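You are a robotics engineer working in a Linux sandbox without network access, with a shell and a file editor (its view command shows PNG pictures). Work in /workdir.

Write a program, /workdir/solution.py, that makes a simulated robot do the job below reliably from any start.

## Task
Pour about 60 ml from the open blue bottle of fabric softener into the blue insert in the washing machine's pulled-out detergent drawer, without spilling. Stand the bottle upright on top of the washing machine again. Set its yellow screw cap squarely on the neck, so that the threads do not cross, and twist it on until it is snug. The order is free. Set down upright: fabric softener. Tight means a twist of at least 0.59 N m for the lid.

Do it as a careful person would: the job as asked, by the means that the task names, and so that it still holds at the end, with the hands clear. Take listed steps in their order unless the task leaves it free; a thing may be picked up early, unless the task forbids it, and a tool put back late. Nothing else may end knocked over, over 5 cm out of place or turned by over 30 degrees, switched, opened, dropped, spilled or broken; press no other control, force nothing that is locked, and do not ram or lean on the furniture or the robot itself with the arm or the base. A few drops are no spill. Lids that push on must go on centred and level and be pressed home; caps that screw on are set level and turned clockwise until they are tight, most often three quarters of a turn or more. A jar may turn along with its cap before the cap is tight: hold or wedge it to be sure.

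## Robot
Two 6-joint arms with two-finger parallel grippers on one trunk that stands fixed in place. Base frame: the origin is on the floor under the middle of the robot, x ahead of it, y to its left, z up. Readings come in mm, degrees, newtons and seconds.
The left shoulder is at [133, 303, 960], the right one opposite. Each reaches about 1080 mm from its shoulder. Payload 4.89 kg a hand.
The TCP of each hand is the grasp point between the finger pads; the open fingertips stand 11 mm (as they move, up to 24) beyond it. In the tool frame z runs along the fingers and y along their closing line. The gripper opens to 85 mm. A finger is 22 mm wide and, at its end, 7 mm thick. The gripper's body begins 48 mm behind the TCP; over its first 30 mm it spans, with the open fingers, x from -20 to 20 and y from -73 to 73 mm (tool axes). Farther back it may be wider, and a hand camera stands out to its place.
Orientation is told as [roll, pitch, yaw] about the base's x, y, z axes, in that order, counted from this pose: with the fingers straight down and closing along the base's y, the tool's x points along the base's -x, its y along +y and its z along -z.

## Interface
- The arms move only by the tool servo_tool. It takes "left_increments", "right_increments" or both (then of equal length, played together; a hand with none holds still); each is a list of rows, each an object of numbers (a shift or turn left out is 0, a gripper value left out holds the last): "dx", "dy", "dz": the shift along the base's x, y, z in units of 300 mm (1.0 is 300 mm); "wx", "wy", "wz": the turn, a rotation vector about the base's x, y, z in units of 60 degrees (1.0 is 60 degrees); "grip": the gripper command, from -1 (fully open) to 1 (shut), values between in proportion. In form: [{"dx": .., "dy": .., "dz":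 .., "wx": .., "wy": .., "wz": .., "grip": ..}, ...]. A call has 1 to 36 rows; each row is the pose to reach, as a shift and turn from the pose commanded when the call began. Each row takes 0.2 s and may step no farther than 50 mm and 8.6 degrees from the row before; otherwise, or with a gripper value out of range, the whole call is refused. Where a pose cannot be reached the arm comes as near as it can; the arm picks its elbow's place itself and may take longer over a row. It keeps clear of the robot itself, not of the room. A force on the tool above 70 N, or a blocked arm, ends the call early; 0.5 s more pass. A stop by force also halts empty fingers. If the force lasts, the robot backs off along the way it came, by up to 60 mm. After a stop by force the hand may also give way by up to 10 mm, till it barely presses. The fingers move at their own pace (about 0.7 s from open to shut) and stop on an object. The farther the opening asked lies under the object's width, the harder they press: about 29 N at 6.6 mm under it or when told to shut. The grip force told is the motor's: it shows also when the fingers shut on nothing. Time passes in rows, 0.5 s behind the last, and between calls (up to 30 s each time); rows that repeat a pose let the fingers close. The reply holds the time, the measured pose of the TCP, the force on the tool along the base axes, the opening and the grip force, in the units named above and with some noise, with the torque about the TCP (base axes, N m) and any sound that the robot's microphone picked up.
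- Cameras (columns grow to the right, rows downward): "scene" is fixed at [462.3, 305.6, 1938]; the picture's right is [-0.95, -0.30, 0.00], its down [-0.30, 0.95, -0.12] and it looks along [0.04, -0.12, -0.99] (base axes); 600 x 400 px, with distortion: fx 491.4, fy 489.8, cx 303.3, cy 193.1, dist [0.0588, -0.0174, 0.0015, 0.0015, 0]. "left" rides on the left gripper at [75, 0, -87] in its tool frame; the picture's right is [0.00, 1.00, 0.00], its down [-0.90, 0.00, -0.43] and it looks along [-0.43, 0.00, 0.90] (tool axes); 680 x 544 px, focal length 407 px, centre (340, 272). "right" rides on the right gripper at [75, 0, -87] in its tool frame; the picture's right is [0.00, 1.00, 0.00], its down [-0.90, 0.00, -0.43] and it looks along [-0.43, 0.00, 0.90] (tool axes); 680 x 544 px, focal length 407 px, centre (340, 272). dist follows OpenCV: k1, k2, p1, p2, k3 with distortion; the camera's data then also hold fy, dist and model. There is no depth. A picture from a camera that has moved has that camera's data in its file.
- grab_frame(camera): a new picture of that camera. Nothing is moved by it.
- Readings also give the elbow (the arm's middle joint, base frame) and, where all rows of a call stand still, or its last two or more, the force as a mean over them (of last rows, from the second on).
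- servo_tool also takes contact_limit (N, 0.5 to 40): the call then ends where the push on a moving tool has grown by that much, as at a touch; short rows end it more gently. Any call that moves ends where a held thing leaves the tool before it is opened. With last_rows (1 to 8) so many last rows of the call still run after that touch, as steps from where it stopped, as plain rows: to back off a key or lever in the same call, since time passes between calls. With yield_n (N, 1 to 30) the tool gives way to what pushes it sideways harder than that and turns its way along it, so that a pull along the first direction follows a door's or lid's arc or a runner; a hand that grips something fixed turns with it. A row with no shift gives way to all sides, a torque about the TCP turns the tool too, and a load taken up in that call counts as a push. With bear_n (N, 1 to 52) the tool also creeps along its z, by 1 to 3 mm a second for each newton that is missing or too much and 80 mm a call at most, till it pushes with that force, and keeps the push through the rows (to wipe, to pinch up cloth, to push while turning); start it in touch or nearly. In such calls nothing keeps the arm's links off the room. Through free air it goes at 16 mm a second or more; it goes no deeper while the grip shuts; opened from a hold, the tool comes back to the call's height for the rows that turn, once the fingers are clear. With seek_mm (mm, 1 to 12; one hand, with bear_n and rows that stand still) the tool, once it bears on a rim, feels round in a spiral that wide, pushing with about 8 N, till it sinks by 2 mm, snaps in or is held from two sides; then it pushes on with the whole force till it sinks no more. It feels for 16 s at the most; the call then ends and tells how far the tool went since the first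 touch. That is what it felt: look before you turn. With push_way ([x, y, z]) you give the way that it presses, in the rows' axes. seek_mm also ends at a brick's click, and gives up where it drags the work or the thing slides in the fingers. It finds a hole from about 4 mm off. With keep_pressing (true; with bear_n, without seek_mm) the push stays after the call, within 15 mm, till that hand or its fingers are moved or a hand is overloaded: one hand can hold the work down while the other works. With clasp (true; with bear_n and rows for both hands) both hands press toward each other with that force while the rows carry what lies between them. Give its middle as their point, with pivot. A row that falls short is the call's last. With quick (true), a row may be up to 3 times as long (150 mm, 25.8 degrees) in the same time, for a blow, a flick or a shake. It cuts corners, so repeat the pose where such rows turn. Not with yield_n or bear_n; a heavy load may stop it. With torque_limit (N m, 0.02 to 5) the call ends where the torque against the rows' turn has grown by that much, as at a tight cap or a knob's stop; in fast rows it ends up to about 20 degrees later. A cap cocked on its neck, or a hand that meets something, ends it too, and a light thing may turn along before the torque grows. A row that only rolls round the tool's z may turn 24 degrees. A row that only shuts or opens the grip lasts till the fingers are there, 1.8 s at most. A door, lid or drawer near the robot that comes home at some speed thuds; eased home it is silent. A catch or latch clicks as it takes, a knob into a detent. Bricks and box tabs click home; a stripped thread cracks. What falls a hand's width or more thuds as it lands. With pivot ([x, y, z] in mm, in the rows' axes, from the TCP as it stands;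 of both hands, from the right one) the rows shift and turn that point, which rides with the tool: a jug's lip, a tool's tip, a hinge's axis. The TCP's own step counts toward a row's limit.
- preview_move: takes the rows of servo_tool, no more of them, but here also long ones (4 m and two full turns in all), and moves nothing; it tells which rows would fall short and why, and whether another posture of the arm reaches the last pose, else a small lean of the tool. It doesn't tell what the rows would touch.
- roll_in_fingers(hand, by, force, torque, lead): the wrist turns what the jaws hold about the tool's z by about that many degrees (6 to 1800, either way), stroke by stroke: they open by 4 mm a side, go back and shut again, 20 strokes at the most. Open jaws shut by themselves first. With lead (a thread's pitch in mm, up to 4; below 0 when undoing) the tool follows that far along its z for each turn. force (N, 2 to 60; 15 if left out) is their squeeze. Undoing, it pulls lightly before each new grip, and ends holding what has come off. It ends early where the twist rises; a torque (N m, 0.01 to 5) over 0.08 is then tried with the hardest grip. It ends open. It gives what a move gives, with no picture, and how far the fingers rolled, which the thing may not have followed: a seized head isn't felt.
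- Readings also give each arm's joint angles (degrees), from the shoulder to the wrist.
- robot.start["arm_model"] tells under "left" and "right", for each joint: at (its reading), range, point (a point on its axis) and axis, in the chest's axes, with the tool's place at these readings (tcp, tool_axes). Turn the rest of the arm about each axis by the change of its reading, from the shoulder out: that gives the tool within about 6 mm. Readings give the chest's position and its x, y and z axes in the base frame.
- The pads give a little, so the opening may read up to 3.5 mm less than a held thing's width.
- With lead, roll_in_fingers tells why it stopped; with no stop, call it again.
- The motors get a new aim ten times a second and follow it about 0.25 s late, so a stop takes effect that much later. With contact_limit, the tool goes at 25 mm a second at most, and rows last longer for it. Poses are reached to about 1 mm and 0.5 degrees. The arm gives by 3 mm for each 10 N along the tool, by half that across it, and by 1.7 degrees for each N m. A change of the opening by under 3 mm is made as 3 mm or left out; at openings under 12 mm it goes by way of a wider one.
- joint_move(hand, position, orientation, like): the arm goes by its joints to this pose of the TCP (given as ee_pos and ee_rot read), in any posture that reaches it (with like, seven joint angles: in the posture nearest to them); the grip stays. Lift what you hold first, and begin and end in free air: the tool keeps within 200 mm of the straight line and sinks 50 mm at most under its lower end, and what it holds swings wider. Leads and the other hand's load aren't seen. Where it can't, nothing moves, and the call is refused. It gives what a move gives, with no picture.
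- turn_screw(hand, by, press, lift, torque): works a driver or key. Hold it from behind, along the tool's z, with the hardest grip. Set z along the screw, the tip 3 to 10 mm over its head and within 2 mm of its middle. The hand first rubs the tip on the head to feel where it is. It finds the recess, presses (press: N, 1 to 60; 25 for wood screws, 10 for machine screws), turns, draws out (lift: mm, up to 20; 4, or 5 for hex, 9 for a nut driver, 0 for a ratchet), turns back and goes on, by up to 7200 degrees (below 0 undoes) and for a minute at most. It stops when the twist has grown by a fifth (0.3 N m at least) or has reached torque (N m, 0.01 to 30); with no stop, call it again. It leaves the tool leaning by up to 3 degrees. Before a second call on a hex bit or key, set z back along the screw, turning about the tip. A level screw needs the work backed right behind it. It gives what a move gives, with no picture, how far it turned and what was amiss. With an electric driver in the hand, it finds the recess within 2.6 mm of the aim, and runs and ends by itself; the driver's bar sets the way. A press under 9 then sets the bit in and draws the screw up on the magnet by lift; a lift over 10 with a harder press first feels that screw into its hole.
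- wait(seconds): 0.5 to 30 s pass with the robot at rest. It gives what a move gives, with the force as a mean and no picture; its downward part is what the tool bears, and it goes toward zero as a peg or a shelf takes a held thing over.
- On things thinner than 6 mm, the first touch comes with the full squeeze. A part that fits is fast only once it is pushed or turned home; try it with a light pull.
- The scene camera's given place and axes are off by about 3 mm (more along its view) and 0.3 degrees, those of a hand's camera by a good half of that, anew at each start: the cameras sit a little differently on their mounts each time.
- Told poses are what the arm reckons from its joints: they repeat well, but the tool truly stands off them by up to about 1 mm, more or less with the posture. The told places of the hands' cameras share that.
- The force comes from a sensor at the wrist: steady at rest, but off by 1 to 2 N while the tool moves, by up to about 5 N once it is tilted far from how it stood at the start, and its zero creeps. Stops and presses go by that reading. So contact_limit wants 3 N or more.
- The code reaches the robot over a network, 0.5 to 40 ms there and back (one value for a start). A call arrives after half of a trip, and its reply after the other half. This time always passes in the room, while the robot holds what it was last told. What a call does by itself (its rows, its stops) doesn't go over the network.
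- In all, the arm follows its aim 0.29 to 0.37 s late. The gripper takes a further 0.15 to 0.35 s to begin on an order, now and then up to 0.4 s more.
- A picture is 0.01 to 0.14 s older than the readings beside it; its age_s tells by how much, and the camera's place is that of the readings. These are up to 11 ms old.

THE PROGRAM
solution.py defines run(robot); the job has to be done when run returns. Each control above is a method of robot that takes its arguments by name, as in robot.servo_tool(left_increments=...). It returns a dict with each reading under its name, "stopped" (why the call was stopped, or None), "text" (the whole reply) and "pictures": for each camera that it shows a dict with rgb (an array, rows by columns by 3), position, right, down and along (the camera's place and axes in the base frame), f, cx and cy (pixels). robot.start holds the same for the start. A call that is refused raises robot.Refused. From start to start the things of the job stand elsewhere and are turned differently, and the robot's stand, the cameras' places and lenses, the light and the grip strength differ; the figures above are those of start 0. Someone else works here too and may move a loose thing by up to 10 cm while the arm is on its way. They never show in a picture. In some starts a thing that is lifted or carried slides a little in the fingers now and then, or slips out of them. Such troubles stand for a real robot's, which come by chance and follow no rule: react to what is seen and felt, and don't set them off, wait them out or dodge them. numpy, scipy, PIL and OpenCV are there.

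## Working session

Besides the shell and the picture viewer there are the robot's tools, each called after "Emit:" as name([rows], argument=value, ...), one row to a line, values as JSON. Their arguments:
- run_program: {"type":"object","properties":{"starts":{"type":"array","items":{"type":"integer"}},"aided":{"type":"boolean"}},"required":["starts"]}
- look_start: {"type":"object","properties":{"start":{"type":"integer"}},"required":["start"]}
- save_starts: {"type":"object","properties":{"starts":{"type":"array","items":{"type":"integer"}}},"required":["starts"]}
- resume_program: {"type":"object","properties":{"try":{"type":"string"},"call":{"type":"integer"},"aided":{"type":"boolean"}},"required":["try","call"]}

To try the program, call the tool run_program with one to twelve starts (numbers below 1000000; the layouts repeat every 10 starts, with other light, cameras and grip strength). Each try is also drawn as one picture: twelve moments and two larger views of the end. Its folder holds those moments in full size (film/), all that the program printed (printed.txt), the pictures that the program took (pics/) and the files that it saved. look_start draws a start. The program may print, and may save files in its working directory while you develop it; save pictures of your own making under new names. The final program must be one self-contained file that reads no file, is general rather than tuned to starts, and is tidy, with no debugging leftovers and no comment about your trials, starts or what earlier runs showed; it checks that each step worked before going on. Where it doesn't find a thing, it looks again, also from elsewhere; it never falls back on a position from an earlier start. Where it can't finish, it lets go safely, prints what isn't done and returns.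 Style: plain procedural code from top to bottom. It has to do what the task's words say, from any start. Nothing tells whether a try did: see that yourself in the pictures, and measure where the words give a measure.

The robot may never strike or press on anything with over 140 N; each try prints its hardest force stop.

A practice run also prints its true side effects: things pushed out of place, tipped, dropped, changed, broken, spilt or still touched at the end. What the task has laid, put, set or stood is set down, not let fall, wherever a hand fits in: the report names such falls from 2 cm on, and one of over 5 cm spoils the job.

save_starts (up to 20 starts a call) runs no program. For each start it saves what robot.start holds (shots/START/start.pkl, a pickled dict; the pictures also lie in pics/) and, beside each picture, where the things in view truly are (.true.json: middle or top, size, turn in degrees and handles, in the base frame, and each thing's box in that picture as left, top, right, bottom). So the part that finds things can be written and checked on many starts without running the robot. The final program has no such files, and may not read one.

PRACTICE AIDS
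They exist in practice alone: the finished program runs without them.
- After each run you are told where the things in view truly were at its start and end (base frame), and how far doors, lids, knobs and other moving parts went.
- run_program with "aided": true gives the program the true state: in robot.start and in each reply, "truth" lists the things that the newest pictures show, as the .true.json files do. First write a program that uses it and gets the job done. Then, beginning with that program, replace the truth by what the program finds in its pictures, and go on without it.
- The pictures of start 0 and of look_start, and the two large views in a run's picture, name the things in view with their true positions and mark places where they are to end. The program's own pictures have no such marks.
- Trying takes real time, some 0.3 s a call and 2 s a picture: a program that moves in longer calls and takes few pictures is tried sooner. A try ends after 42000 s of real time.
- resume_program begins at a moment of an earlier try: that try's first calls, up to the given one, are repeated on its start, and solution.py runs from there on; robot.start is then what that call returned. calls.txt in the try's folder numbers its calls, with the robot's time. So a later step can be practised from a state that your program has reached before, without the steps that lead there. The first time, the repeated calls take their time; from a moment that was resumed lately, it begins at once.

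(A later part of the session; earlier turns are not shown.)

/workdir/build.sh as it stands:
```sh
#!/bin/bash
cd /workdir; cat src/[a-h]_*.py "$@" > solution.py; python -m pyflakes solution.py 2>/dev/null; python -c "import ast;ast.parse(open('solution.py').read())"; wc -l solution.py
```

```bash
cd /workdir; sed -n 25,181p src/b_*
```

```text
def on_level(picture, pixel, z):
    """The point at height z that a pixel shows, lens distortion aside."""
    x, y = (np.asarray(pixel) - [picture['cx'], picture['cy']]) / picture['f']
    ray = x * np.array(picture['right']) + y * np.array(picture['down']) + picture['along']
    return picture['position'] + ray * (z - picture['position'][2]) / ray[2]


def pixels_per_mm(picture, point):
    return picture['f'] / max((point - np.array(picture['position'])) @ picture['along'], 30.)


def outline_mask(picture, points, grow=0):
    mask = np.zeros(picture['rgb'].shape[:2], np.uint8)
    cv2.fillConvexPoly(mask, cv2.convexHull(np.round(project(picture, points)).astype(np.int32)), 1)
    return cv2.dilate(mask, np.ones((2 * grow + 1, 2 * grow + 1), np.uint8)) > 0


def hsv_of(picture):
    smooth = cv2.GaussianBlur(np.asarray(picture['rgb'], np.float32) / 255, (3, 3), 0)
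    return cv2.split(cv2.cvtColor(smooth, cv2.COLOR_RGB2HSV))


def colour_mask(picture, name):
    (low, high), least_saturation, least_value = LOOKS[name][:3]
    hue, saturation, value = hsv_of(picture)
    mask = (hue > low) & (hue < high) & (saturation > least_saturation) & (value > least_value)
    return cv2.morphologyEx(mask.astype(np.uint8), cv2.MORPH_OPEN, np.ones((3, 3), np.uint8)) > 0


def fit_outline(picture, mask, shape, frame_for, guesses):
    """Fit a shape's convex outline to a mask. frame_for makes the shape's pose from the numbers sought.

    Returns the pose and the share of the outline that agrees with the mask.
    """
    hull = cv2.convexHull(np.argwhere(mask)[:, ::-1].astype(np.int32))[:, 0]
    reach = hull @ COMPASS
    tips = hull[reach.argmax(0)]
    whole = ((tips > 1) & (tips < np.array(mask.shape[::-1]) - 2)).all(1)

    def misfit(numbers):
        return whole * ((project(picture, place(frame_for(numbers), shape)) @ COMPASS).max(0) - reach.max(0) - .5)

    rough = [least_squares(misfit, guess, loss='soft_l1', f_scale=2., max_nfev=25).x for guess in guesses]
    best = min((least_squares(misfit, start, loss='cauchy', max_nfev=25) for start in rough), key=lambda fit: fit.cost)
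    frame = frame_for(best.x)
    tolerance = 1.2 + 1.5 * pixels_per_mm(picture, place(frame, shape).mean(0))
    return frame, np.mean(whole & (np.abs(best.fun) < tolerance))


def plausible(w, name, frame):
    """Whether a thing of this kind can be at this place."""
    if w.machine is None:
        return np.hypot(*frame[:2, 3]) < 1200
    x, y = (np.linalg.inv(w.machine) @ frame)[:2, 3]
    return (20 < x < 200 and -150 < y < 20) if name == 'insert' else (0 < x < 800 and 0 < y < 500)


def cap_from(w, picture, blob, x, y):
    """The pose and fit of a cap at rest: its outline tells if it lies, and its dark inside which end is open."""
    shape, (hue, saturation, value) = LOOKS['cap'][4], hsv_of(picture)
    span = 1 + 2 * int(10 * pixels_per_mm(picture, resting(x, y)[:3, 3]))
    near = cv2.dilate(blob.astype(np.uint8), np.ones((span, span))) > 0
    whole = near & (hue > 33) & (hue < 64) & (saturation > .3)      # the wall looks pale from a steep angle
    whole = cv2.morphologyEx(whole.astype(np.uint8), cv2.MORPH_OPEN, np.ones((3, 3), np.uint8)) > 0
    on_end = fit_outline(picture, whole, shape, lambda n: resting(*n), [(x, y)])
    lying = fit_outline(picture, whole, shape, lambda n: resting(*n, 90), [(x, y, yaw) for yaw in (0, 60, 120)])
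    cap, share = lying if lying[1] > on_end[1] + .12 else on_end
    facing = cap[:3, 2] @ (picture['position'] - cap[:3, 3]) / distance(cap, pose(picture['position']))
    end = outline_mask(picture, place(cap, rings([(np.sign(facing) * CAP_HALF, 15, 15)])))
    if end.any() and abs(facing) > .28:
        reverse = (np.median(value[end]) < .45 * np.percentile(value[blob], 90)) == (facing > 0)
    else:
        reverse = w.things.get('cap', cap)[:3, 2] @ cap[:3, 2] < 0
    return cap @ pose([0, 0, 0], turn([1, 0, 0], 180 * reverse)), share


def sightings(w, picture, name):
    """Poses at which a picture shows the thing, each with the share of its outline that fits, the best first."""
    foot, shape = LOOKS[name][3:]
    mask = colour_mask(picture, name)
    if name == 'cap' and 'bottle' in w.things:
        mask &= ~outline_mask(picture, place(w.things['bottle'], LOOKS['bottle'][4]), 2)
    middle = foot + .6 * shape[:, 2].max()
    scale = picture['f'] / max(picture['position'][2] - middle, 100.)
    bridge = 1 + 2 * int(scale * (40 if name == 'soap' else 4))
    count, labels, _, _ = cv2.connectedComponentsWithStats(cv2.dilate(mask.astype(np.uint8), np.ones((bridge, bridge))))
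    found = []
    for label in range(1, count):
        blob = mask & (labels == label)
        if blob.sum() < 40:
            continue
        x, y, _ = on_level(picture, np.argwhere(blob).mean(0)[::-1], middle)
        if blob.sum() < .15 * outline_mask(picture, place(standing(x, y, 0, foot), shape)).sum():
            continue
        guesses = [(x, y, yaw) for yaw in {'bottle': (0, 60, 120), 'insert': (0, 30, 60)}.get(name, (0,))]
        frame, share = (cap_from(w, picture, blob, x, y) if name == 'cap'
                        else fit_outline(picture, blob, shape, lambda n: standing(*n, foot), guesses))
        if share > .4 and plausible(w, name, frame):
            found.append((share, frame))
    return sorted(found, key=lambda sighting: -sighting[0])


def machine_from(picture, insert):
    """The machine's frame and how well it fits, from the front and left edges of its top beside the insert."""
    span = np.arange(-700., 700., 2.)
    x, y = np.meshgrid(insert[0, 3] + span, insert[1, 3] + span)
    pixels = project(picture, np.stack([x, y, np.full_like(x, TOP)], -1)).astype(np.float32)
    _, saturation, value = hsv_of(picture)
    white = np.log(value * (1 - saturation) + .05)
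    plan = cv2.remap(white, pixels[..., 0], pixels[..., 1], cv2.INTER_LINEAR, borderValue=np.nan)
    front, left = np.arange(10., 560., 14.), np.arange(10., 460., 14.)
    edge = np.vstack([np.column_stack([front, 0 * front]), np.column_stack([0 * left, left])])
    inward = np.repeat([[0., 8.], [8., 0.]], [len(front), len(left)], 0)
    corners = -np.mgrid[70:146:4, -112:1:4].reshape(2, -1).T
    best = (-1., None)
    for yaw in np.arange(0., 360., 1.5):
        axes = turn(UP, yaw)[:2, :2]
        inner, outer = (np.round(((corners[:, None] + edge + k * inward) @ axes.T - span[0]) / 2).astype(int)
                        for k in (1, -1))
        step = plan[inner[..., 1], inner[..., 0]] - plan[outer[..., 1], outer[..., 0]]
        score = np.nan_to_num(np.tanh(step / .4)).mean(1)
        if score.max() > best[0]:
            best = (score.max(), standing(*(insert[:2, 3] + axes @ corners[score.argmax()]), yaw, 0))
    return best


def best_sighting(w, pictures, name, least=.4):
    found = [sighting for picture in pictures for sighting in sightings(w, picture, name) if sighting[0] > least]
    return max(found, key=lambda sighting: sighting[0])[1] if found else None


def mouth_in(picture, bottle):
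    """The middle of the bottle's mouth, from the edge of the dark disc that it shows; None if there is no such disc."""
    ring, radii = rings([(0, 1, 1)], count=60), np.arange(14., 29., .2)
    centre = place(bottle, [[0, 0, MOUTH]])[0]
    brightness = np.log(hsv_of(picture)[2] + .1)
    for _ in range(2):
        pixels = project(picture, centre + ring[:, None] * radii[:, None]).astype(np.float32)
        profile = cv2.remap(brightness, pixels[..., 0], pixels[..., 1], cv2.INTER_LINEAR)
        edge = (centre + ring * radii[3:-3][(profile[:, 6:] - profile[:, :-6]).argmax(1), None])[:, :2]
        fit = least_squares(lambda n: np.linalg.norm(edge - n[:2], axis=1) - n[2], [*centre[:2], 21.],
                            loss='cauchy', f_scale=.3)
        centre[:2] = fit.x[:2]
    return centre if np.mean(np.abs(fit.fun) < .8) > .6 and abs(fit.x[2] - 21.3) < 1.8 else None


def held_thing_in(picture, name, expected, frame_for):
    """The pose of a thing near its expected pose, with the three freedoms of frame_for; None if it is not there."""
    shape = LOOKS[name][4]
    grow = int(25 * pixels_per_mm(picture, place(expected, shape).mean(0)))
    mask = colour_mask(picture, name) & outline_mask(picture, place(expected, shape), grow)
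    if mask.sum() < 200:
        return None
    frame, share = fit_outline(picture, mask, shape, lambda n: expected @ frame_for(n), [np.zeros(3)])
    return frame if share > .45 else None
```

```bash
cd /workdir; cat src/d_* src/e_*
```

```text
# ---------------------------------------------------------------- moving

OPEN, SHUT = -1., 1.


def increments(start, path):
    names = ('dx', 'dy', 'dz', 'wx', 'wy', 'wz')
    steps = (difference(start, frame) for frame in path)
    return [dict(zip(names, np.r_[shift / 300, rotation / 60].tolist())) for shift, rotation in steps]


def servo(w, hand, rows, **options):
    """Play rows with one hand. Returns why the call was stopped, if it was."""
    w.reply = w.robot.servo_tool(**{hand + '_increments': rows}, **options)
    return w.reply['stopped']


def follow(w, hand, path, **options):
    for first in range(0, len(path), 36):
        part = path[first:first + 36]
        stopped = servo(w, hand, increments(tool_of(w, hand), part), **options)
        shift, rotation = difference(tool_of(w, hand), part[-1])
        if stopped or np.linalg.norm(shift) > 8 or np.linalg.norm(rotation) > 4:
            raise Trouble(stopped or f'the {hand} hand fell short of its goal')


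def go_along(w, hand, way):
    """Follow rows of joints. Where the wrist changes its posture, a joint move takes it through."""
    for leg in np.split(way, np.flatnonzero(np.diff(np.sign(way[:, 4]))) + 1):
        tools = tools_for(hand, leg)
        if np.sign(leg[0, 4]) != wrist_of(w, hand):
            angles = Rotation.from_matrix(tools[0, :3, :3] @ np.diag([-1., 1., -1.])).as_euler('xyz', degrees=True)
            w.reply = w.robot.joint_move(hand=hand, position=tools[0, :3, 3].tolist(), orientation=angles.tolist(),
                                         like=np.insert(leg[0], 2, 0).tolist())
            if np.abs(joints_of(w, hand) - leg[0]).max() > 10:
                raise Trouble(f'the {hand} wrist did not turn over')
        follow(w, hand, tools)


def go_straight(w, hand, goal, step=25., **options):
    path = route(tool_of(w, hand), goal, step=step)
    make_way(w, other(hand), swept(hand, joints_for(hand, path, wrist_of(w, hand))))
    follow(w, hand, path, **options)


def set_grip(w, hand, grip):
    """Open or shut the fingers and return their gap."""
    servo(w, hand, [{'grip': grip}])
    return w.reply[hand + '_finger_gap']


def look(w, *cameras):
    return [w.robot.grab_frame(camera=camera)['pictures'][camera] for camera in cameras]


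def make_way(w, hand, passing):
    """Move an idle hand to the nearest place that is clear of the spheres that the other arm is to pass through."""
    if not sphere_gap(body_of(w, hand), passing)[0] < -10:
        return
    if is_holding(w, hand):
        raise Trouble('the arms are in each other\'s way')
    start, wrist = tool_of(w, hand), wrist_of(w, hand)
    shifts = sorted(np.mgrid[-640:401:80, -720:721:80, 0:361:120].reshape(3, -1).T, key=np.linalg.norm)
    goals = np.array([pose(shift) @ start for shift in shifts])
    joints, room = room_at(w, hand, wrist, goals, without(w))
    free = (goal for goal, row in zip(goals[room > 10], joints[room > 10])
            if sphere_gap(arm_spheres(hand, row), passing)[0] > 20)
    for goal in islice(free, 12):
        way = way_to(w, hand, goal, without(w), wrist, body_of(w, other(hand)))
        if way is not None:
            return go_along(w, hand, way)
    raise Trouble(f'the {hand} hand has no room to make way')


def cleared_way(w, hand, goal, things, wrist=1, load=()):
    """A way for a hand through free air to a goal. The other hand leaves that way if it has to."""
    for avoid in (body_of(w, other(hand)), busy_arm(w, hand)):
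        way = way_to(w, hand, goal, things, wrist, avoid, load)
        if way is not None:
            make_way(w, other(hand), swept(hand, way, load))
            return way
    raise Trouble(f'the {hand} hand has no clear way to its goal')


def travel(w, hand, goal, things, wrist=1, load=()):
    go_along(w, hand, cleared_way(w, hand, goal, things, wrist, load))


def touch_down(w, hand, height):
    """Lower a held thing until it is borne: till a touch with the TCP at the expected height, or three at one place."""
    touches = [np.inf, np.inf]
    for _ in range(10):
        stopped = servo(w, hand, [{'dz': -1.5 * row / 300} for row in range(1, 37)], contact_limit=4)
        if not is_holding(w, hand):
            raise Trouble('the held thing slipped out')
        if stopped:
            touches.append(tool_of(w, hand)[2, 3])
            if abs(touches[-1] - height) < 3 or touches[-3] - touches[-1] < 2:
                del w.lifted[hand]
                return
    raise Trouble('felt no support under the held thing')


def withdraw(w, hand):
    """Open a hand and draw it back from what it held."""
    set_grip(w, hand, OPEN)
    go_straight(w, hand, backed(tool_of(w, hand), APPROACH))


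# ---------------------------------------------------------------- finding the things

def find_machine(w):
    """Find the insert and from it the machine, looking again with the hands elsewhere while that fails."""
    pictures = w.robot.start['pictures']
    for x, y, yaw in ((330, 200, 0), (300, 330, 30), (430, 170, -25), (None, None, None)):
        inserts = [sighting for picture in pictures.values() for sighting in sightings(w, picture, 'insert')]
        for _, insert in sorted(inserts, key=lambda sighting: -sighting[0]):
            score, machine = machine_from(pictures['scene'], insert)
            if score > .62:
                w.machine, w.things['insert'] = machine, insert
                return list(pictures.values())
        if x is None:
            raise Trouble('cannot find the drawer with the insert')
        for hand in sorted(HANDS, key=lambda hand: tool_of(w, hand)[1, 3] * mirror(hand)[1], reverse=True):
            side = -mirror(hand)[1]
            go_straight(w, hand, from_above([x, side * y, 1280], side * yaw), step=40., contact_limit=15)
        pictures = dict(zip(('scene', *HANDS), look(w, 'scene', *HANDS)))


def hover(w, hands, spot, things):
    """Bring the first of the hands that can get there to APPROACH short of a grip at the spot from above."""
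    for hand, lean in [(hand, lean) for hand in hands for lean in LEANS]:
        for avoid in (body_of(w, other(hand)), busy_arm(w, hand)):
            for grip in grips_from_above(w, hand, spot, things, avoid, (lean,)):
                travel(w, hand, backed(grip, APPROACH), without(w))
                return hand, grip
    return None, None


def find(w, name, hands):
    """Look for a thing on the top, with a hand's camera from one place after another while it does not show."""
    pictures = look(w, 'scene', *hands)
    for x, y in ((150, 150), (400, 150), (400, 330), (150, 330), (280, 0), (None, None)):
        seen = best_sighting(w, pictures, name, .55)
        if seen is not None:
            w.things[name] = seen
            return True
        if x is None:
            return False
        hand, _ = hover(w, hands, place(w.machine, [[x, y, TOP + RIM + 20]])[0], without(w))
        pictures = look(w, 'scene', hand) if hand else []


def survey(w):
    """Find the machine and what stands on it. The soap is only an obstacle, so a rough place will do for it."""
    pictures = find_machine(w) if w.machine is None else look(w, 'scene', *HANDS)
    for name in ('bottle', 'cap', 'soap'):
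        seen = best_sighting(w, pictures, name, .55)
        if seen is None and name not in w.things and not find(w, name, HANDS):
            seen = best_sighting(w, pictures, name)
        if seen is not None:
            w.things[name] = seen
        if name not in w.things and name != 'soap':
            raise Trouble(f'cannot find the {name} on the machine')


def has_stayed(w, hand, name, limit):
    """Look at a thing from close by, note where it is, and tell whether that is still where it was."""
    seen = best_sighting(w, look(w, hand), name, .55)
    if seen is None:
        return False
    stayed, w.things[name] = distance(seen, w.things[name]) < limit, seen
    return stayed


def close_in(w, hands, name):
    """Bring a hand over the cap or the bottle's neck and see exactly where it is. Returns the hand and a grip."""
    for _ in range(5):
        before = w.things[name]
        hand, grip = hover(w, hands, before[:3, 3] + NECK * UP * (name == 'bottle'), without(w, name))
        if hand is None:
            raise Trouble(f'cannot reach the {name}')
        if has_stayed(w, hand, name, 25):
            return hand, pose(w.things[name][:3, 3] - before[:3, 3]) @ grip
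        if w.things[name] is before and not find(w, name, [hand]):
            break
    raise Trouble(f'cannot find the {name} on the machine')


# ---------------------------------------------------------------- handling from above

def grip_from_above(w, hand, name, grip):
    """Go down to a thing and grip it. Returns False, with the hand drawn back, if it is not as it was any more."""
    go_straight(w, hand, backed(grip, 55))
    before = w.things[name]
    width = 42.5 if name == 'bottle' else 2 * CAP_HALF if abs(grip[:3, 1] @ before[:3, 2]) > .7 else 49.5
    if has_stayed(w, hand, name, 8) and w.things[name][:3, 2] @ before[:3, 2] > .97:
        go_straight(w, hand, pose(w.things[name][:3, 3] - before[:3, 3]) @ grip, contact_limit=12)
        if abs(set_grip(w, hand, SHUT) - width) < 3.5:
            w.things[name] = pose(w.things[name][:3, 3], before[:3, :3])
            w.grip, w.lifted[hand] = np.linalg.inv(w.things[name]) @ tool_of(w, hand), name
            return True
        set_grip(w, hand, OPEN)
    go_straight(w, hand, backed(grip, APPROACH))
    return False


def move_over_top(w, name, moves):
    """Try the first clear one of the moves (hand, grip, target) from above. Returns False if none is clear.

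    The thing is barely lifted. Only the cap may be taken higher, to get past something.
    """
    things = without(w, name)
    for hand, grip, target in islice(moves, 200):
        inside = np.linalg.inv(w.things[name]) @ grip
        load, end, avoid = load_of(HULLS[name], inside, 3), target @ inside, busy_arm(w, hand)
        if room_at(w, hand, 1, [raised(end, HOP), backed(end, APPROACH)], things, load, avoid)[1].min() < 0:
            continue
        way = way_between(w, hand, 1, raised(grip, HOP), raised(end, HOP), things, load, avoid, 25.)
        if way is not None and (name == 'cap' or np.ptp(tools_for(hand, way)[:, 2, 3]) < 5):
            break
    else:
        return False
    travel(w, hand, backed(grip, APPROACH), without(w))
    make_way(w, other(hand), swept(hand, way, load))
    if grip_from_above(w, hand, name, grip):
        follow(w, hand, np.concatenate([route(tool_of(w, hand), raised(grip, HOP), step=10.), tools_for(hand, way)]))
        touch_down(w, hand, (target @ w.grip)[2, 3])
        w.things[name] = target
        withdraw(w, hand)
    return True


# ---------------------------------------------------------------- the bottle

def either_way(bottle):
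    """The two poses that the oval bottle shows alike."""
    return np.array([bottle, bottle @ standing(0, 0, 180, 0)])


def take_bottle(w):
    """Grip the standing bottle from the side, after moving it by its neck if the holder cannot get at it as it is."""
    pour = w.pour
    holder, capper = pour.holder, other(pour.holder)
    for _ in range(7):
        hand, grip = close_in(w, (capper, holder), 'bottle')
        bottles = either_way(w.things['bottle'])
        bottles = [b for b, room in zip(bottles, station_room(w, pour, bottles)) if room > -12 and leads_to_pour(w, pour, b)]
        if not bottles:
            here = w.things['bottle']
            targets = (target for station in stations(w, pour, here[:3, 3])
                       for target in sorted(either_way(station), key=lambda b: -b[:3, 0] @ here[:3, 0]))
            if not move_over_top(w, 'bottle', ((hand, grip, target) for target in targets)):
                raise Trouble('found no better place for the bottle')
            continue
        travel(w, holder, backed(bottles[0] @ SIDE_GRIP, APPROACH), without(w), pour.wrist)
        if distance(tool_of(w, capper), backed(grip, APPROACH)) > 40:
            close_in(w, [capper], 'bottle')
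        for back in (75, 0):
            has_stayed(w, capper, 'bottle', 8) or find(w, 'bottle', [capper])
            bottle = max(either_way(w.things['bottle']), key=lambda b: b[:3, 0] @ bottles[0][:3, 0])
            if distance(bottle, bottles[0]) > 10 or np.linalg.norm(difference(bottle, bottles[0])[1]) > 10:
                break
            go_straight(w, holder, backed(bottle @ SIDE_GRIP, back), step=15.)
        else:
            if grip_bottle(w):
                return
        withdraw(w, holder)
    raise Trouble('cannot get a grip on the bottle')


def grip_bottle(w):
    """Shut the holder's fingers on the standing bottle and tell whether they have it across its flat sides."""
    holder = w.pour.holder
    w.tare = load_on(w)
    gap = set_grip(w, holder, SHUT)
    tool = tool_of(w, holder)
    w.things['bottle'] = standing(*place(tool, [[0, 0, -SIDE_GRIP[0, 3]]])[0, :2], yaw_of(tool[:, 2:]))
    w.hold = np.linalg.inv(w.things['bottle']) @ tool
    return 55 < gap < 69


def held_bottle(w):
    return tool_of(w, w.pour.holder) @ np.linalg.inv(w.hold)


def carry_bottle(w, goal):
    """Carry the upright bottle in short, slow steps. Returns False as soon as it slips or brushes against anything.

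    The bottle is tapered, so a slip changes the fingers' gap. It is then taken to have sunk as far as it could.
    """
    holder = w.pour.holder
    gap, w.lifted[holder] = w.reply[holder + '_finger_gap'], 'bottle'
    go_straight(w, holder, raised(tool_of(w, holder), max(TOP + CARRY - held_bottle(w)[2, 3], 0)), step=10.)
    way = cleared_way(w, holder, goal @ w.hold, without(w, 'bottle'), w.pour.wrist, load_of(BOTTLE_HULL, w.hold, 10))
    for tool in tools_for(holder, way):
        stopped = servo(w, holder, increments(tool_of(w, holder), [tool]), contact_limit=6)
        w.things['bottle'] = held_bottle(w)
        if not is_holding(w, holder):
            raise Trouble('the bottle has slipped out')
        if stopped or not -4 < w.reply[holder + '_finger_gap'] - gap < 2.5:
            x, y, z = (np.linalg.inv(w.machine) @ held_bottle(w))[:3, 3]
            w.hold = raised(w.hold, z - (TOP if min(x, y) > 0 else INSERT_FOOT))
            return False
    return True


def stand_bottle(w):
    """Bring the bottle in the holder's grip upright, set it down toward the middle of the top and let it settle."""
    holder = w.pour.holder
    if tilt_of(w) > 10:
        tilt_to(w, 0)
    station = next(stations(w, w.pour, place(w.machine, [[290, 240, TOP]])[0]), None)
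    if station is None:
        raise Trouble('found no free place for the bottle')
    if not any(carry_bottle(w, raised(station, CARRY)) for _ in range(4)):
        raise Trouble('the bottle keeps slipping')
    touch_down(w, holder, (station @ w.hold)[2, 3])
    w.things['bottle'] = station
    set_grip(w, holder, OPEN)


def steady_bottle(w):
    """Grip the bottle again where it was set down."""
    go_straight(w, w.pour.holder, w.things['bottle'] @ SIDE_GRIP, step=10.)
    if not grip_bottle(w):
        raise Trouble('the bottle is not where it was set down')
```

```bash
cd /workdir; cat src/f_* src/g_* src/h_* dev/trace.py
```

```text
# ---------------------------------------------------------------- pouring

ML = 0.0098             # the weight of a millilitre
SENSOR = 0.138          # m from the wrist's force sensor to the TCP
SHORTFALL = 8.          # ml that may be missing from the dose
TILT_STEP = 0.5         # the smallest step that the wrist follows surely
BURST = 18.             # ml that such a step lets out of the level bottle,
STREAM = 10.            # at about so many ml/s
TAIL = 6.               # ml that still drip while the bottle is tilted back


def load_on(w):
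    """What the level holder bears, in ml. It is told by the torque at the wrist, which drifts less than the force."""
    holder = w.pour.holder
    along = tool_of(w, holder)[:3, 2]
    torque = w.reply[holder + '_torque'] + np.cross(SENSOR * along, w.reply[holder + '_contact_force'])
    return torque @ np.cross(UP, along) / (SENSOR - SIDE_GRIP[0, 3] / 1000) / ML


def weigh(w, count):
    """The holder's mean load over a number of small moves, each of which leaves the sensor with another error."""
    loads = []
    for _ in range(count):
        tool = tool_of(w, w.pour.holder)
        follow(w, w.pour.holder, [raised(tool, 5), tool, tool, tool])
        loads.append(load_on(w))
    return np.mean(loads)


def tilt_of(w):
    return tip_of(held_bottle(w))


def tilt_to(w, tilt, pace=4.):
    """Tilt the bottle by at most pace degrees a row, with its lip kept over the aim."""
    now = tilt_of(w)
    tilts = now + (tilt - now) * eased(abs(tilt - now) / pace)
    follow(w, w.pour.holder, [pouring_pose(w.pour, t) @ w.hold for t in tilts])


def roll_through(w, tilts):
    """Change the bottle's tilt by these amounts, one a row, with the wrist's roll alone."""
    tool = tool_of(w, w.pour.holder)
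    follow(w, w.pour.holder, [tool @ pose([0, 0, 0], turn(UP, -w.pour.side * tilt)) for tilt in tilts])


def go_watch(w):
    """Take the capper to where its camera sees the insert, or at least out of the way of the pour."""
    capper = other(w.pour.holder)
    for watch in watch_poses(w, w.pour)[:12]:
        way = way_to(w, capper, watch, without(w), 1, body_of(w, w.pour.holder))
        if way is not None:
            return go_along(w, capper, way)
    make_way(w, capper, pour_sweep(w.pour))


def aim_at_insert(w):
    """Aim for where the insert shows now."""
    for camera in (other(w.pour.holder), 'scene'):
        seen = best_sighting(w, look(w, camera), 'insert')
        if seen is not None:
            w.things['insert'] = seen
            if np.linalg.norm(pouring_aim(w) - w.pour.aim) > 20:
                raise Trouble('the insert is not where it was')
            w.pour.aim = pouring_aim(w)
            return
    raise Trouble('cannot see the insert')


def check_hold(w):
    """See how the bottle sits in the fingers now, in case it has slid."""
    def slid(numbers):
        return pose(SIDE_GRIP[:3, 3] + [numbers[0], 0, numbers[1]], turn([0, 1, 0], numbers[2])) @ pose(-SIDE_GRIP[:3, 3])

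    tool = tool_of(w, w.pour.holder)
    for camera in (other(w.pour.holder), 'scene'):
        bottle = held_thing_in(*look(w, camera), 'bottle', tool @ np.linalg.inv(w.hold), slid)
        if bottle is not None:
            w.hold = np.linalg.inv(bottle) @ tool
            return
    raise Trouble('cannot see the bottle in the hand')


def line_up(w, tilt):
    """Bring the lip of the tilted bottle over the insert as both show now."""
    w.gap = w.reply[w.pour.holder + '_finger_gap']
    aim_at_insert(w)
    check_hold(w)
    tilt_to(w, tilt)


def has_slid(w):
    """Whether the fingers' gap has changed since the bottle was lined up."""
    return abs(w.reply[w.pour.holder + '_finger_gap'] - w.gap) > .9


def follow_stream(w, full):
    """Keep still and count what leaves, until the stream has broken off or has to be cut. Returns its rate.

    At rest the force follows the stream closely, but misses its beginning, which has to be guessed.
    The fall of the load below full tells the whole amount, but coarsely. The two are blended.
    """
    before, readings, rate = w.poured, [], 0.
    while len(readings) < 5 or rate > 3 and len(readings) < 20:
        roll_through(w, [0])
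        readings.append((w.reply['time_s'], w.reply[w.pour.holder + '_mean force'][2] / ML, full - load_on(w)))
        times, forces, lost = np.array(readings).T
        rates = np.diff(forces) / np.diff(times)
        flowed = forces[-1] - forces[0] + rates[0] if len(rates) and rates.max() > 3 else 0.
        if has_slid(w):
            w.poured = before + max(flowed, 0)
            return 0.
        w.poured = (before + flowed + np.mean(lost - forces) + forces[-1]) / 2
        rate = rates[-1] if len(rates) else 0.
        if rate > STREAM and DOSE - TAIL - w.poured < 1.3 * rate:
            return rate
    return 0.


def trickle(w, full):
    """Let the liquid out step by step, the last of it by time, and tilt back. Returns the tilt to go on from."""
    rate = follow_stream(w, full)
    for _ in range(14):
        if rate or has_slid(w) or DOSE - TAIL - w.poured < BURST:
            break
        roll_through(w, [TILT_STEP])
        rate = follow_stream(w, full)
    seconds = 0. if has_slid(w) else np.clip((DOSE - TAIL - w.poured) / max(rate, STREAM), 0, 2)
    rows = [0] * int(max(seconds - .3, 0) / .2) if rate else [TILT_STEP] * round(seconds / .2)
    reached = tilt_of(w) + max(rows, default=0)
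    w.poured += seconds * max(rate, STREAM) + TAIL
    roll_through(w, rows + [-2, -4, -6])
    return reached - TILT_STEP * (2 if has_slid(w) else rate > 0)


def pour_into_insert(w):
    """Pour what is missing from the dose, weigh how much that was, and top up while it is too little."""
    if not carry_bottle(w, pouring_pose(w.pour, 0)):
        raise Trouble('the bottle has slipped in the fingers')
    go_watch(w)
    tilt = min(88.5 - (weigh(w, 3) - w.tare - 430) / 55, 92)      # a fuller bottle runs over sooner
    safe = tilt - 20
    tilt_to(w, safe)
    line_up(w, safe)
    full = weigh(w, 14) + w.poured
    for _ in range(6):
        if has_slid(w):
            line_up(w, safe)
        tilt_to(w, tilt, 2.5)
        tilt = trickle(w, full)
        tilt_to(w, safe)
        w.poured = full - weigh(w, 14)
        if w.poured > DOSE - SHORTFALL:
            return
    raise Trouble('too little comes out of the bottle')


# ---------------------------------------------------------------- the cap

def cap_in_hand(w, picture):
    """See where the cap sits in the capper's fingers and return its pose."""
    capper = other(w.pour.holder)
    tool = tool_of(w, capper)
    cap = held_thing_in(picture, 'cap', tool @ np.linalg.inv(w.grip), pose)
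    if cap is None or not is_holding(w, capper):
        raise Trouble('the cap is not in the hand')
    w.grip = np.linalg.inv(cap) @ tool
    return cap


def ready_cap(w, hands):
    """Right and shift the cap until the capper can take it from straight above. Returns that grip."""
    for _ in range(9):
        hand, grip = close_in(w, hands, 'cap')
        if hand != w.pour.holder and grip[2, 2] < -.99 and tip_of(w.things['cap']) < 45:
            return grip
        if move_over_top(w, 'cap', cap_moves(w, hands)):
            continue
        if is_holding(w, w.pour.holder):
            break
        hand, grip = close_in(w, hands, 'bottle')
        if not move_over_top(w, 'bottle', [(hand, grip, target) for target in out_of_the_way(w, hands)]):
            break
    raise Trouble('cannot stand the cap upright within reach')


def take_cap(w):
    capper = other(w.pour.holder)
    for _ in range(4):
        grip = ready_cap(w, [capper])
        if grip_from_above(w, capper, 'cap', grip):
            go_straight(w, capper, backed(grip, APPROACH))
            return cap_in_hand(w, *look(w, capper))
    raise Trouble('cannot get a grip on the cap')


def bring_cap(w):
    """Carry the held cap to just above and beside the neck, so that the hand's camera sees both. Returns the pose."""
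    capper, holder, things = other(w.pour.holder), body_of(w, w.pour.holder), without(w, 'cap')
    load, rim = load_of(CAP_HULL, w.grip, 10), w.things['bottle'][:3, 3] + RIM * UP
    for grip in grips_from_above(w, capper, rim, without(w, 'bottle', 'cap'), holder):
        beside = grip @ pose([-35, 0, SHORT - w.grip[2, 3] - CAP_HALF - 35])
        way = way_to(w, capper, beside, things, 1, holder, load, 30.)
        if way is not None:
            go_along(w, capper, way)
            return beside
    raise Trouble('found no way to bring the cap over the neck')


def seat_cap(w, beside, seek):
    """Lower the held cap over the neck, level and centred, and tell whether it has sunk down to the thread."""
    capper = other(w.pour.holder)
    picture, = look(w, capper)
    cap, bottle = cap_in_hand(w, picture), best_sighting(w, [picture], 'bottle')
    mouths = [mouth_in(picture, guess) for guess in (w.things['bottle'], bottle) if guess is not None]
    mouth = next((mouth for mouth in mouths if mouth is not None), None)
    if mouth is None and bottle is None:
        raise Trouble('cannot see the bottle under the cap')
    rim = bottle[:3, 3] + RIM * UP if mouth is None else mouth + (RIM - MOUTH) * UP
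    over = pose(rim + (CAP_HALF + 6) * UP - cap[:3, 3]) @ pose(tool_of(w, capper)[:3, 3], beside[:3, :3])
    follow(w, capper, route(tool_of(w, capper), raised(over, 15), over, step=10.))
    go_straight(w, capper, over)
    for options in ({}, {'seek_mm': seek}):
        servo(w, capper, [{}] * 18, bear_n=8, **options)
        if cap_in_hand(w, *look(w, capper))[2, 3] < rim[2] - CAP_SEAT + 9:
            w.capped = True
            del w.lifted[capper]
            return True
    return False


def tighten_cap(w):
    """Screw the seated cap down. Tell whether it ran freely at first, as on a true thread, and bears a twist now."""
    capper, rolled = other(w.pour.holder), 0.
    slip = SHORT - w.grip[2, 3]
    if abs(slip) > 6:
        set_grip(w, capper, OPEN)
        go_straight(w, capper, raised(tool_of(w, capper), slip), step=10.)
        w.grip = raised(w.grip, slip)
    for _ in range(2):
        w.reply = w.robot.roll_in_fingers(hand=capper, by=540, force=25, torque=TWIST, lead=3)
        rolled += w.reply['fingers rolled']
        if w.reply['stopped']:
            break
    if abs(set_grip(w, capper, SHUT) - 49) > 4:
        w.capped = False
        raise Trouble('the cap has come off the neck')
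    if rolled < 150:
        return False
    slack = w.reply[capper + '_torque'][2]
    for _ in range(20):
        servo(w, capper, [{'wz': -.5 / 60}] * 3)
        if w.reply[capper + '_torque'][2] - slack > TWIST - .1:
            return True
    return False


def close_bottle(w):
    """Fit the cap on the bottle that the holder steadies. If it does not take, lift it off and fit it again."""
    capper = other(w.pour.holder)
    take_cap(w)
    beside = bring_cap(w)
    for seek in (4, 6, 8, 10):
        if seat_cap(w, beside, seek):
            if tighten_cap(w):
                return
            w.reply = w.robot.roll_in_fingers(hand=capper, by=-720, force=25, lead=-3)
            set_grip(w, capper, SHUT)
        tool = tool_of(w, capper)
        go_straight(w, capper, raised(tool, beside[2, 3] - tool[2, 3]), step=10., contact_limit=10)
        w.capped, w.lifted[capper] = False, 'cap'
        go_straight(w, capper, beside)
    raise Trouble('the cap does not take the thread')


# ---------------------------------------------------------------- the job

def put_back(w, hand):
    """Set down what a hand has lifted: the holder's bottle on a station, any other thing where it came from."""
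    name = w.lifted[hand]
    if abs(tool_of(w, hand)[2, 2]) < .5:
        return stand_bottle(w)
    home = w.things[name] @ w.grip
    travel(w, hand, raised(home, HOP), without(w, name), load=load_of(HULLS[name], w.grip, 3))
    touch_down(w, hand, home[2, 3])


def let_go(w):
    """Set down what is held and take the hands clear, the upper one first. What cannot be set down stays held."""
    for hand in sorted(HANDS, key=lambda hand: tool_of(w, hand)[2, 2]):
        try:
            if hand in w.lifted and is_holding(w, hand):
                put_back(w, hand)
            w.lifted.pop(hand, None)
            tcp = tool_of(w, hand)[:3, 3]
            if any(np.linalg.norm(place(w.things[name], hull) - tcp, axis=1).min() < 70
                   for name, hull in HULLS.items() if name in w.things):
                withdraw(w, hand)
            else:
                set_grip(w, hand, OPEN)
        except (Trouble, w.robot.Refused) as trouble:
            print(f'The {hand} hand could not let go: {trouble}.')


def stands_closed(w):
    """Whether the bottle stands where it was left, with the cap on its neck."""
    expected = raised(w.things['bottle'], RIM - CAP_SEAT)
    for camera in (other(w.pour.holder), 'scene'):
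        cap = held_thing_in(*look(w, camera), 'cap', expected, lambda n: standing(*n, 0))
        if cap is not None and distance(cap, expected) < 20:
            return True
    return False


def run(robot):
    w = SimpleNamespace(robot=robot, reply=robot.start, machine=None, things={}, lifted={}, poured=0., capped=False)
    tight = False
    for _ in range(8):
        try:
            survey(w)
            if w.poured <= DOSE - SHORTFALL:
                w.pour = choose_pour(w)
                take_bottle(w)
                pour_into_insert(w)
            else:
                ready_cap(w, (other(w.pour.holder), w.pour.holder))
                take_bottle(w)
            stand_bottle(w)
            steady_bottle(w)
            close_bottle(w)
            tight = True
        except (Trouble, robot.Refused) as trouble:
            print(f'A step failed: {trouble}.')
        let_go(w)
        if w.capped or w.lifted:
            break
    if w.poured <= DOSE - SHORTFALL:
        print(f'Not done: only about {max(w.poured, 0):.0f} of {DOSE:.0f} ml are in the insert.')
    if w.lifted:
        print(f'Not done: the {" and the ".join(w.lifted.values())} could not be set down.')
    if not tight:
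        print('Not done: the cap is not screwed on tight.')
    elif not stands_closed(w):
        print('Not done: the closed bottle does not show standing where it was left.')
    else:
        print(f'Done: about {w.poured:.0f} ml poured, and the bottle stands closed on the machine.')


# ======== development tracing (not part of the final program)
import functools, time as _time
np.set_printoptions(precision=1, suppress=True, linewidth=220)
_W = {}
def _fmt(v):
    if isinstance(v, np.ndarray) and v.shape == (4, 4): return '<%s yaw %.0f%s>' % (v[:3, 3], yaw_of(v), ' axis %s' % v[:3, 2] if v[2, 2] < .9 else '')
    if isinstance(v, tuple): return '(' + ', '.join(map(_fmt, v)) + ')'
    if isinstance(v, SimpleNamespace): return '%s yaw %.0f side %d wrist %d aim %s lip %.0f' % (v.holder, v.yaw, v.side, v.wrist, v.aim[:2], v.heights[-1])
    if isinstance(v, list): return '[%d]' % len(v)
    if isinstance(v, (float, np.floating)): return '%.3f' % v
    return str(v)
def _truth():
    return ' '.join('%s%s/%s/%s' % (t['name'][:3], t['centre'], t.get('yaw'), t.get('tilt')) for t in _W.get('truth', []) if t['name'] in ('lid', 'fabric softener'))
def _trace(name, extra=None):
    f = globals()[name]
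    @functools.wraps(f)
    def g(*a, **k):
        if a and isinstance(a[0], SimpleNamespace) and hasattr(a[0], 'reply'): _W['w'] = a[0]
        w = _W['w']
        try:
            r = f(*a, **k)
        except Exception as e:
            print('%6.1f %s FAILED %r' % (w.reply['time_s'], name, e)); raise
        print('%6.1f %s %s -> %s %s' % (w.reply['time_s'], name, [x for x in a if isinstance(x, str)] or '', _fmt(r), extra(w, a) if extra else ''))
        return r
    globals()[name] = g
_look = look
def look(w, *cameras):
    out = []
    for c in cameras:
        r = w.robot.grab_frame(camera=c); _W['truth'] = r.get('truth', []); out.append(r['pictures'][c])
    return out
_servo = servo
def servo(w, hand, rows, **o):
    r = _servo(w, hand, rows, **o)
    if r or 'bear_n' in o or 'sound' in w.reply['text'] or 'heard' in w.reply['text']:
        print('%6.1f   servo %s %s p %s F %s gap %s | %s' % (w.reply['time_s'], hand, o, w.reply[hand + '_ee_pos'], w.reply.get(hand + '_mean force', w.reply[hand + '_contact_force']), w.reply[hand + '_finger_gap'], ' / '.join(l[:110] for l in w.reply['text'].split('\n') if not l.startswith(('left_', 'right_', 'time', 'chest')) and 'joints allow' not in l)))
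    return r
_fit = fit_outline
def fit_outline(*a):
    r = _fit(*a); _W['share'] = r[1]; return r
_trace('survey', lambda w, a: {k: _fmt(v) for k, v in w.things.items()})
_trace('has_stayed', lambda w, a: _fmt(w.things[a[2]]) + ' share %.2f ' % _W.get('share', 0) + _truth())
_trace('check_hold', lambda w, a: 'share %.2f lip error %s' % (_W['share'], place(SIDE_GRIP @ np.linalg.inv(w.hold), [[0, 0, RIM]])[0] - [0, 0, RIM]) + _truth())
_trace('aim_at_insert', lambda w, a: _fmt(w.things['insert']) + ' share %.2f' % _W['share'])
_trace('cap_in_hand', lambda w, a: 'share %.2f ' % _W['share'] + _truth())
_trace('set_grip', lambda w, a: w.reply[a[1] + '_grasp_force'] if a[2] > 0 else '')
_trace('tighten_cap', lambda w, a: (w.reply['left_torque'], w.reply['right_torque'], w.reply[other(w.pour.holder) + '_ee_pos']))
_trace('follow_stream', lambda w, a: 'tilt %.2f poured %.1f' % (tilt_of(w), w.poured))
_trace('trickle', lambda w, a: 'poured %.1f' % w.poured)
_trace('weigh', lambda w, a: 'tilt %.1f tare %.0f gap %.1f' % (tilt_of(w), w.tare, w.reply[w.pour.holder + '_finger_gap']))
_trace('seat_cap', lambda w, a: 'mouth ' + _fmt(_W.get('mouth')))
_mouth = mouth_in
def mouth_in(*a):
    r = _mouth(*a); _W['mouth'] = r if r is not None else _W.get('mouth'); return r
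for _n in ('carry_bottle', 'pour_into_insert', 'choose_pour', 'find', 'move_over_top', 'take_bottle', 'stand_bottle', 'take_cap', 'put_back'): _trace(_n)
_rt = roll_through
def roll_through(w, tilts):
    _rt(w, tilts); h = w.pour.holder
    _W.setdefault('rolls', []).append((w.reply['time_s'], list(map(float, tilts)), float(tilt_of(w)), w.reply.get(h + '_mean force', [0, 0, 0])[2] / ML, float(load_on(w)), w.reply[h + '_finger_gap']))
    import json; json.dump(_W['rolls'], open('rolls.json', 'w'))
_stand = stand_bottle
def stand_bottle(w):
    look(w, other(w.pour.holder)); _stand(w)
```

```bash
cd /workdir; ./build.sh dev/trace.py
```

```text
1483 solution.py
```

Emit:
run_program(starts=[26])

```text
start 26: the program ran to its end; ended at 727 s after 537 calls; force stops 0; side effects: none; picture: runs/026_start26/film.png
truly, at the start (base frame, mm): fabric softener middle [560.0, 230.0, 981.0], turned 173.0 degrees; detergent insert middle [500.0, 18.0, 766.0], turned -23.0 degrees; washing machine top top [690.0, 310.0, 850.0], turned -90.0 degrees
truly, at the end (base frame, mm): fabric softener middle [622.0, 266.0, 981.0], turned -126.0 degrees; detergent insert middle [500.0, 18.0, 766.0], turned -23.0 degrees; lid middle [622.0, 266.0, 1099.0], turned 86.0 degrees; washing machine programme dial middle [683.0, 68.0, 779.0], turned to 0.0 degrees (shut 0.0, open 300.0); washing machine detergent drawer middle [504.0, -33.0, 763.0], slid to 170.0 (shut 0.0, open 170.0); gall soap bottle cap middle [921.0, 410.0, 1019.0], turned -90.0 degrees
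truly, parts that move: washing machine programme dial turns from 0 (shut) to 300 (open) degrees: 0 at the start, 0 to 0 on the way, 0 at the end; washing machine detergent drawer slides from 0 (shut) to 170 (open) mm: 170 at the start, 170 to 170 on the way, 170 at the end; washing machine start key slides from 0 (shut) to 2 (open) mm: -0 at the start, -0 to -0 on the way, -0 at the end; washing machine power key slides from 0 (shut) to 2 (open) mm: -0 at the start, -0 to -0 on the way, -0 at the end; washing machine door turns from 0 (shut) to 125 (open) degrees: 0 at the start, 0 to 0 on the way, 0 at the end; tumble dryer programme dial turns from 0 (shut) to 210 (open) degrees: 0 at the start, 0 to 0 on the way, 0 at the end
_stayed ['left', 'cap'] -> True <[850.7 190.2 874.2] yaw 2 axis [-1. -0. -0.]> share 0.59 
 606.2 has_stayed ['left', 'cap'] -> True <[850.6 189.9 874.2] yaw 1 axis [-1. -0. -0.]> share 0.59 
 611.4 set_grip ['left'] -> 49.700 32.7
 618.5   servo left {'contact_limit': 4} p [850.4, 186.9, 885.0] F [0.8, 0.6, 0.0] gap 49.7 | stopped in row 16 (left hand): the force on the tool changed by as much as was asked; the commanded pose now l
 619.9 set_grip ['left'] -> 85.300 
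 622.2 move_over_top ['cap'] -> True 
 624.2 has_stayed ['left', 'cap'] -> False <[850.5 187.  874.2] yaw 30 axis [-0.9 -0.5 -0. ]> share 0.53 
 624.2 find ['cap'] -> True 
 625.3 has_stayed ['left', 'cap'] -> True <[852.4 188.9 868. ] yaw 0> share 0.62 
 628.4 has_stayed ['left', 'bottle'] -> True <[622.8 266.6 850. ] yaw 58> share 0.78 
 629.4 has_stayed ['left', 'bottle'] -> True <[622.9 266.6 850. ] yaw 58> share 0.78 
 631.3 has_stayed ['left', 'bottle'] -> True <[622.8 266.6 850. ] yaw 58> share 0.78 
 635.6 set_grip ['right'] -> 61.200 32.4
 635.6 take_bottle  -> None 
 638.2 carry_bottle  -> True 
 642.8   servo right {'contact_limit': 4} p [618.0, 256.5, 960.7] F [1.7, -1.4, -0.8] gap 61.2 | stopped in row 20 (right hand): the force on the tool changed by as much as was asked; the commanded pose now 
 644.0 set_grip ['right'] -> 85.300 
 644.0 stand_bottle  -> None 
 646.9 set_grip ['right'] -> 60.800 31.9
 649.9 has_stayed ['left', 'cap'] -> True <[848.1 190.9 868. ] yaw 0> share 0.56 
 651.6 has_stayed ['left', 'cap'] -> True <[849.4 189.9 874.2] yaw 2 axis [-1. -0. -0.]> share 0.56 
 654.3 has_stayed ['left', 'cap'] -> True <[847.4 191.2 868. ] yaw 0> share 0.56 
 656.0 has_stayed ['left', 'cap'] -> True <[848.5 190.9 868. ] yaw 0> share 0.56 
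 661.2 set_grip ['left'] -> 49.300 32.8
 663.5 cap_in_hand  -> <[849.  189.5 998. ] yaw -0> share 0.62 
 663.5 take_cap  -> <[849.  189.5 998. ] yaw -0> 
 667.0 cap_in_hand  -> <[ 660.1  267.  1164.4] yaw -1> share 0.59 
 674.8   servo left {'bear_n': 8} p [617.3, 266.9, 1110.9] F [0.72, 0.88, 3.48] gap 49.3 | 
 674.8 cap_in_hand  -> <[ 618.5  266.7 1107.5] yaw -1> share 0.69 
 674.8 seat_cap  -> True mouth [ 620.3  268.6 1087. ]
 676.7 set_grip ['left'] -> 85.300 
 710.5 set_grip ['left'] -> 49.700 32.3
 719.2 tighten_cap  -> True ([-0.11, 0.19, 0.74], [-0.03, 0.07, -0.54], [622.7, 266.3, 1112.3])
 720.7 set_grip ['left'] -> 85.300 
 724.4 set_grip ['right'] -> 85.300 
Done: about 134 ml poured, and the bottle stands closed on the machine.
```

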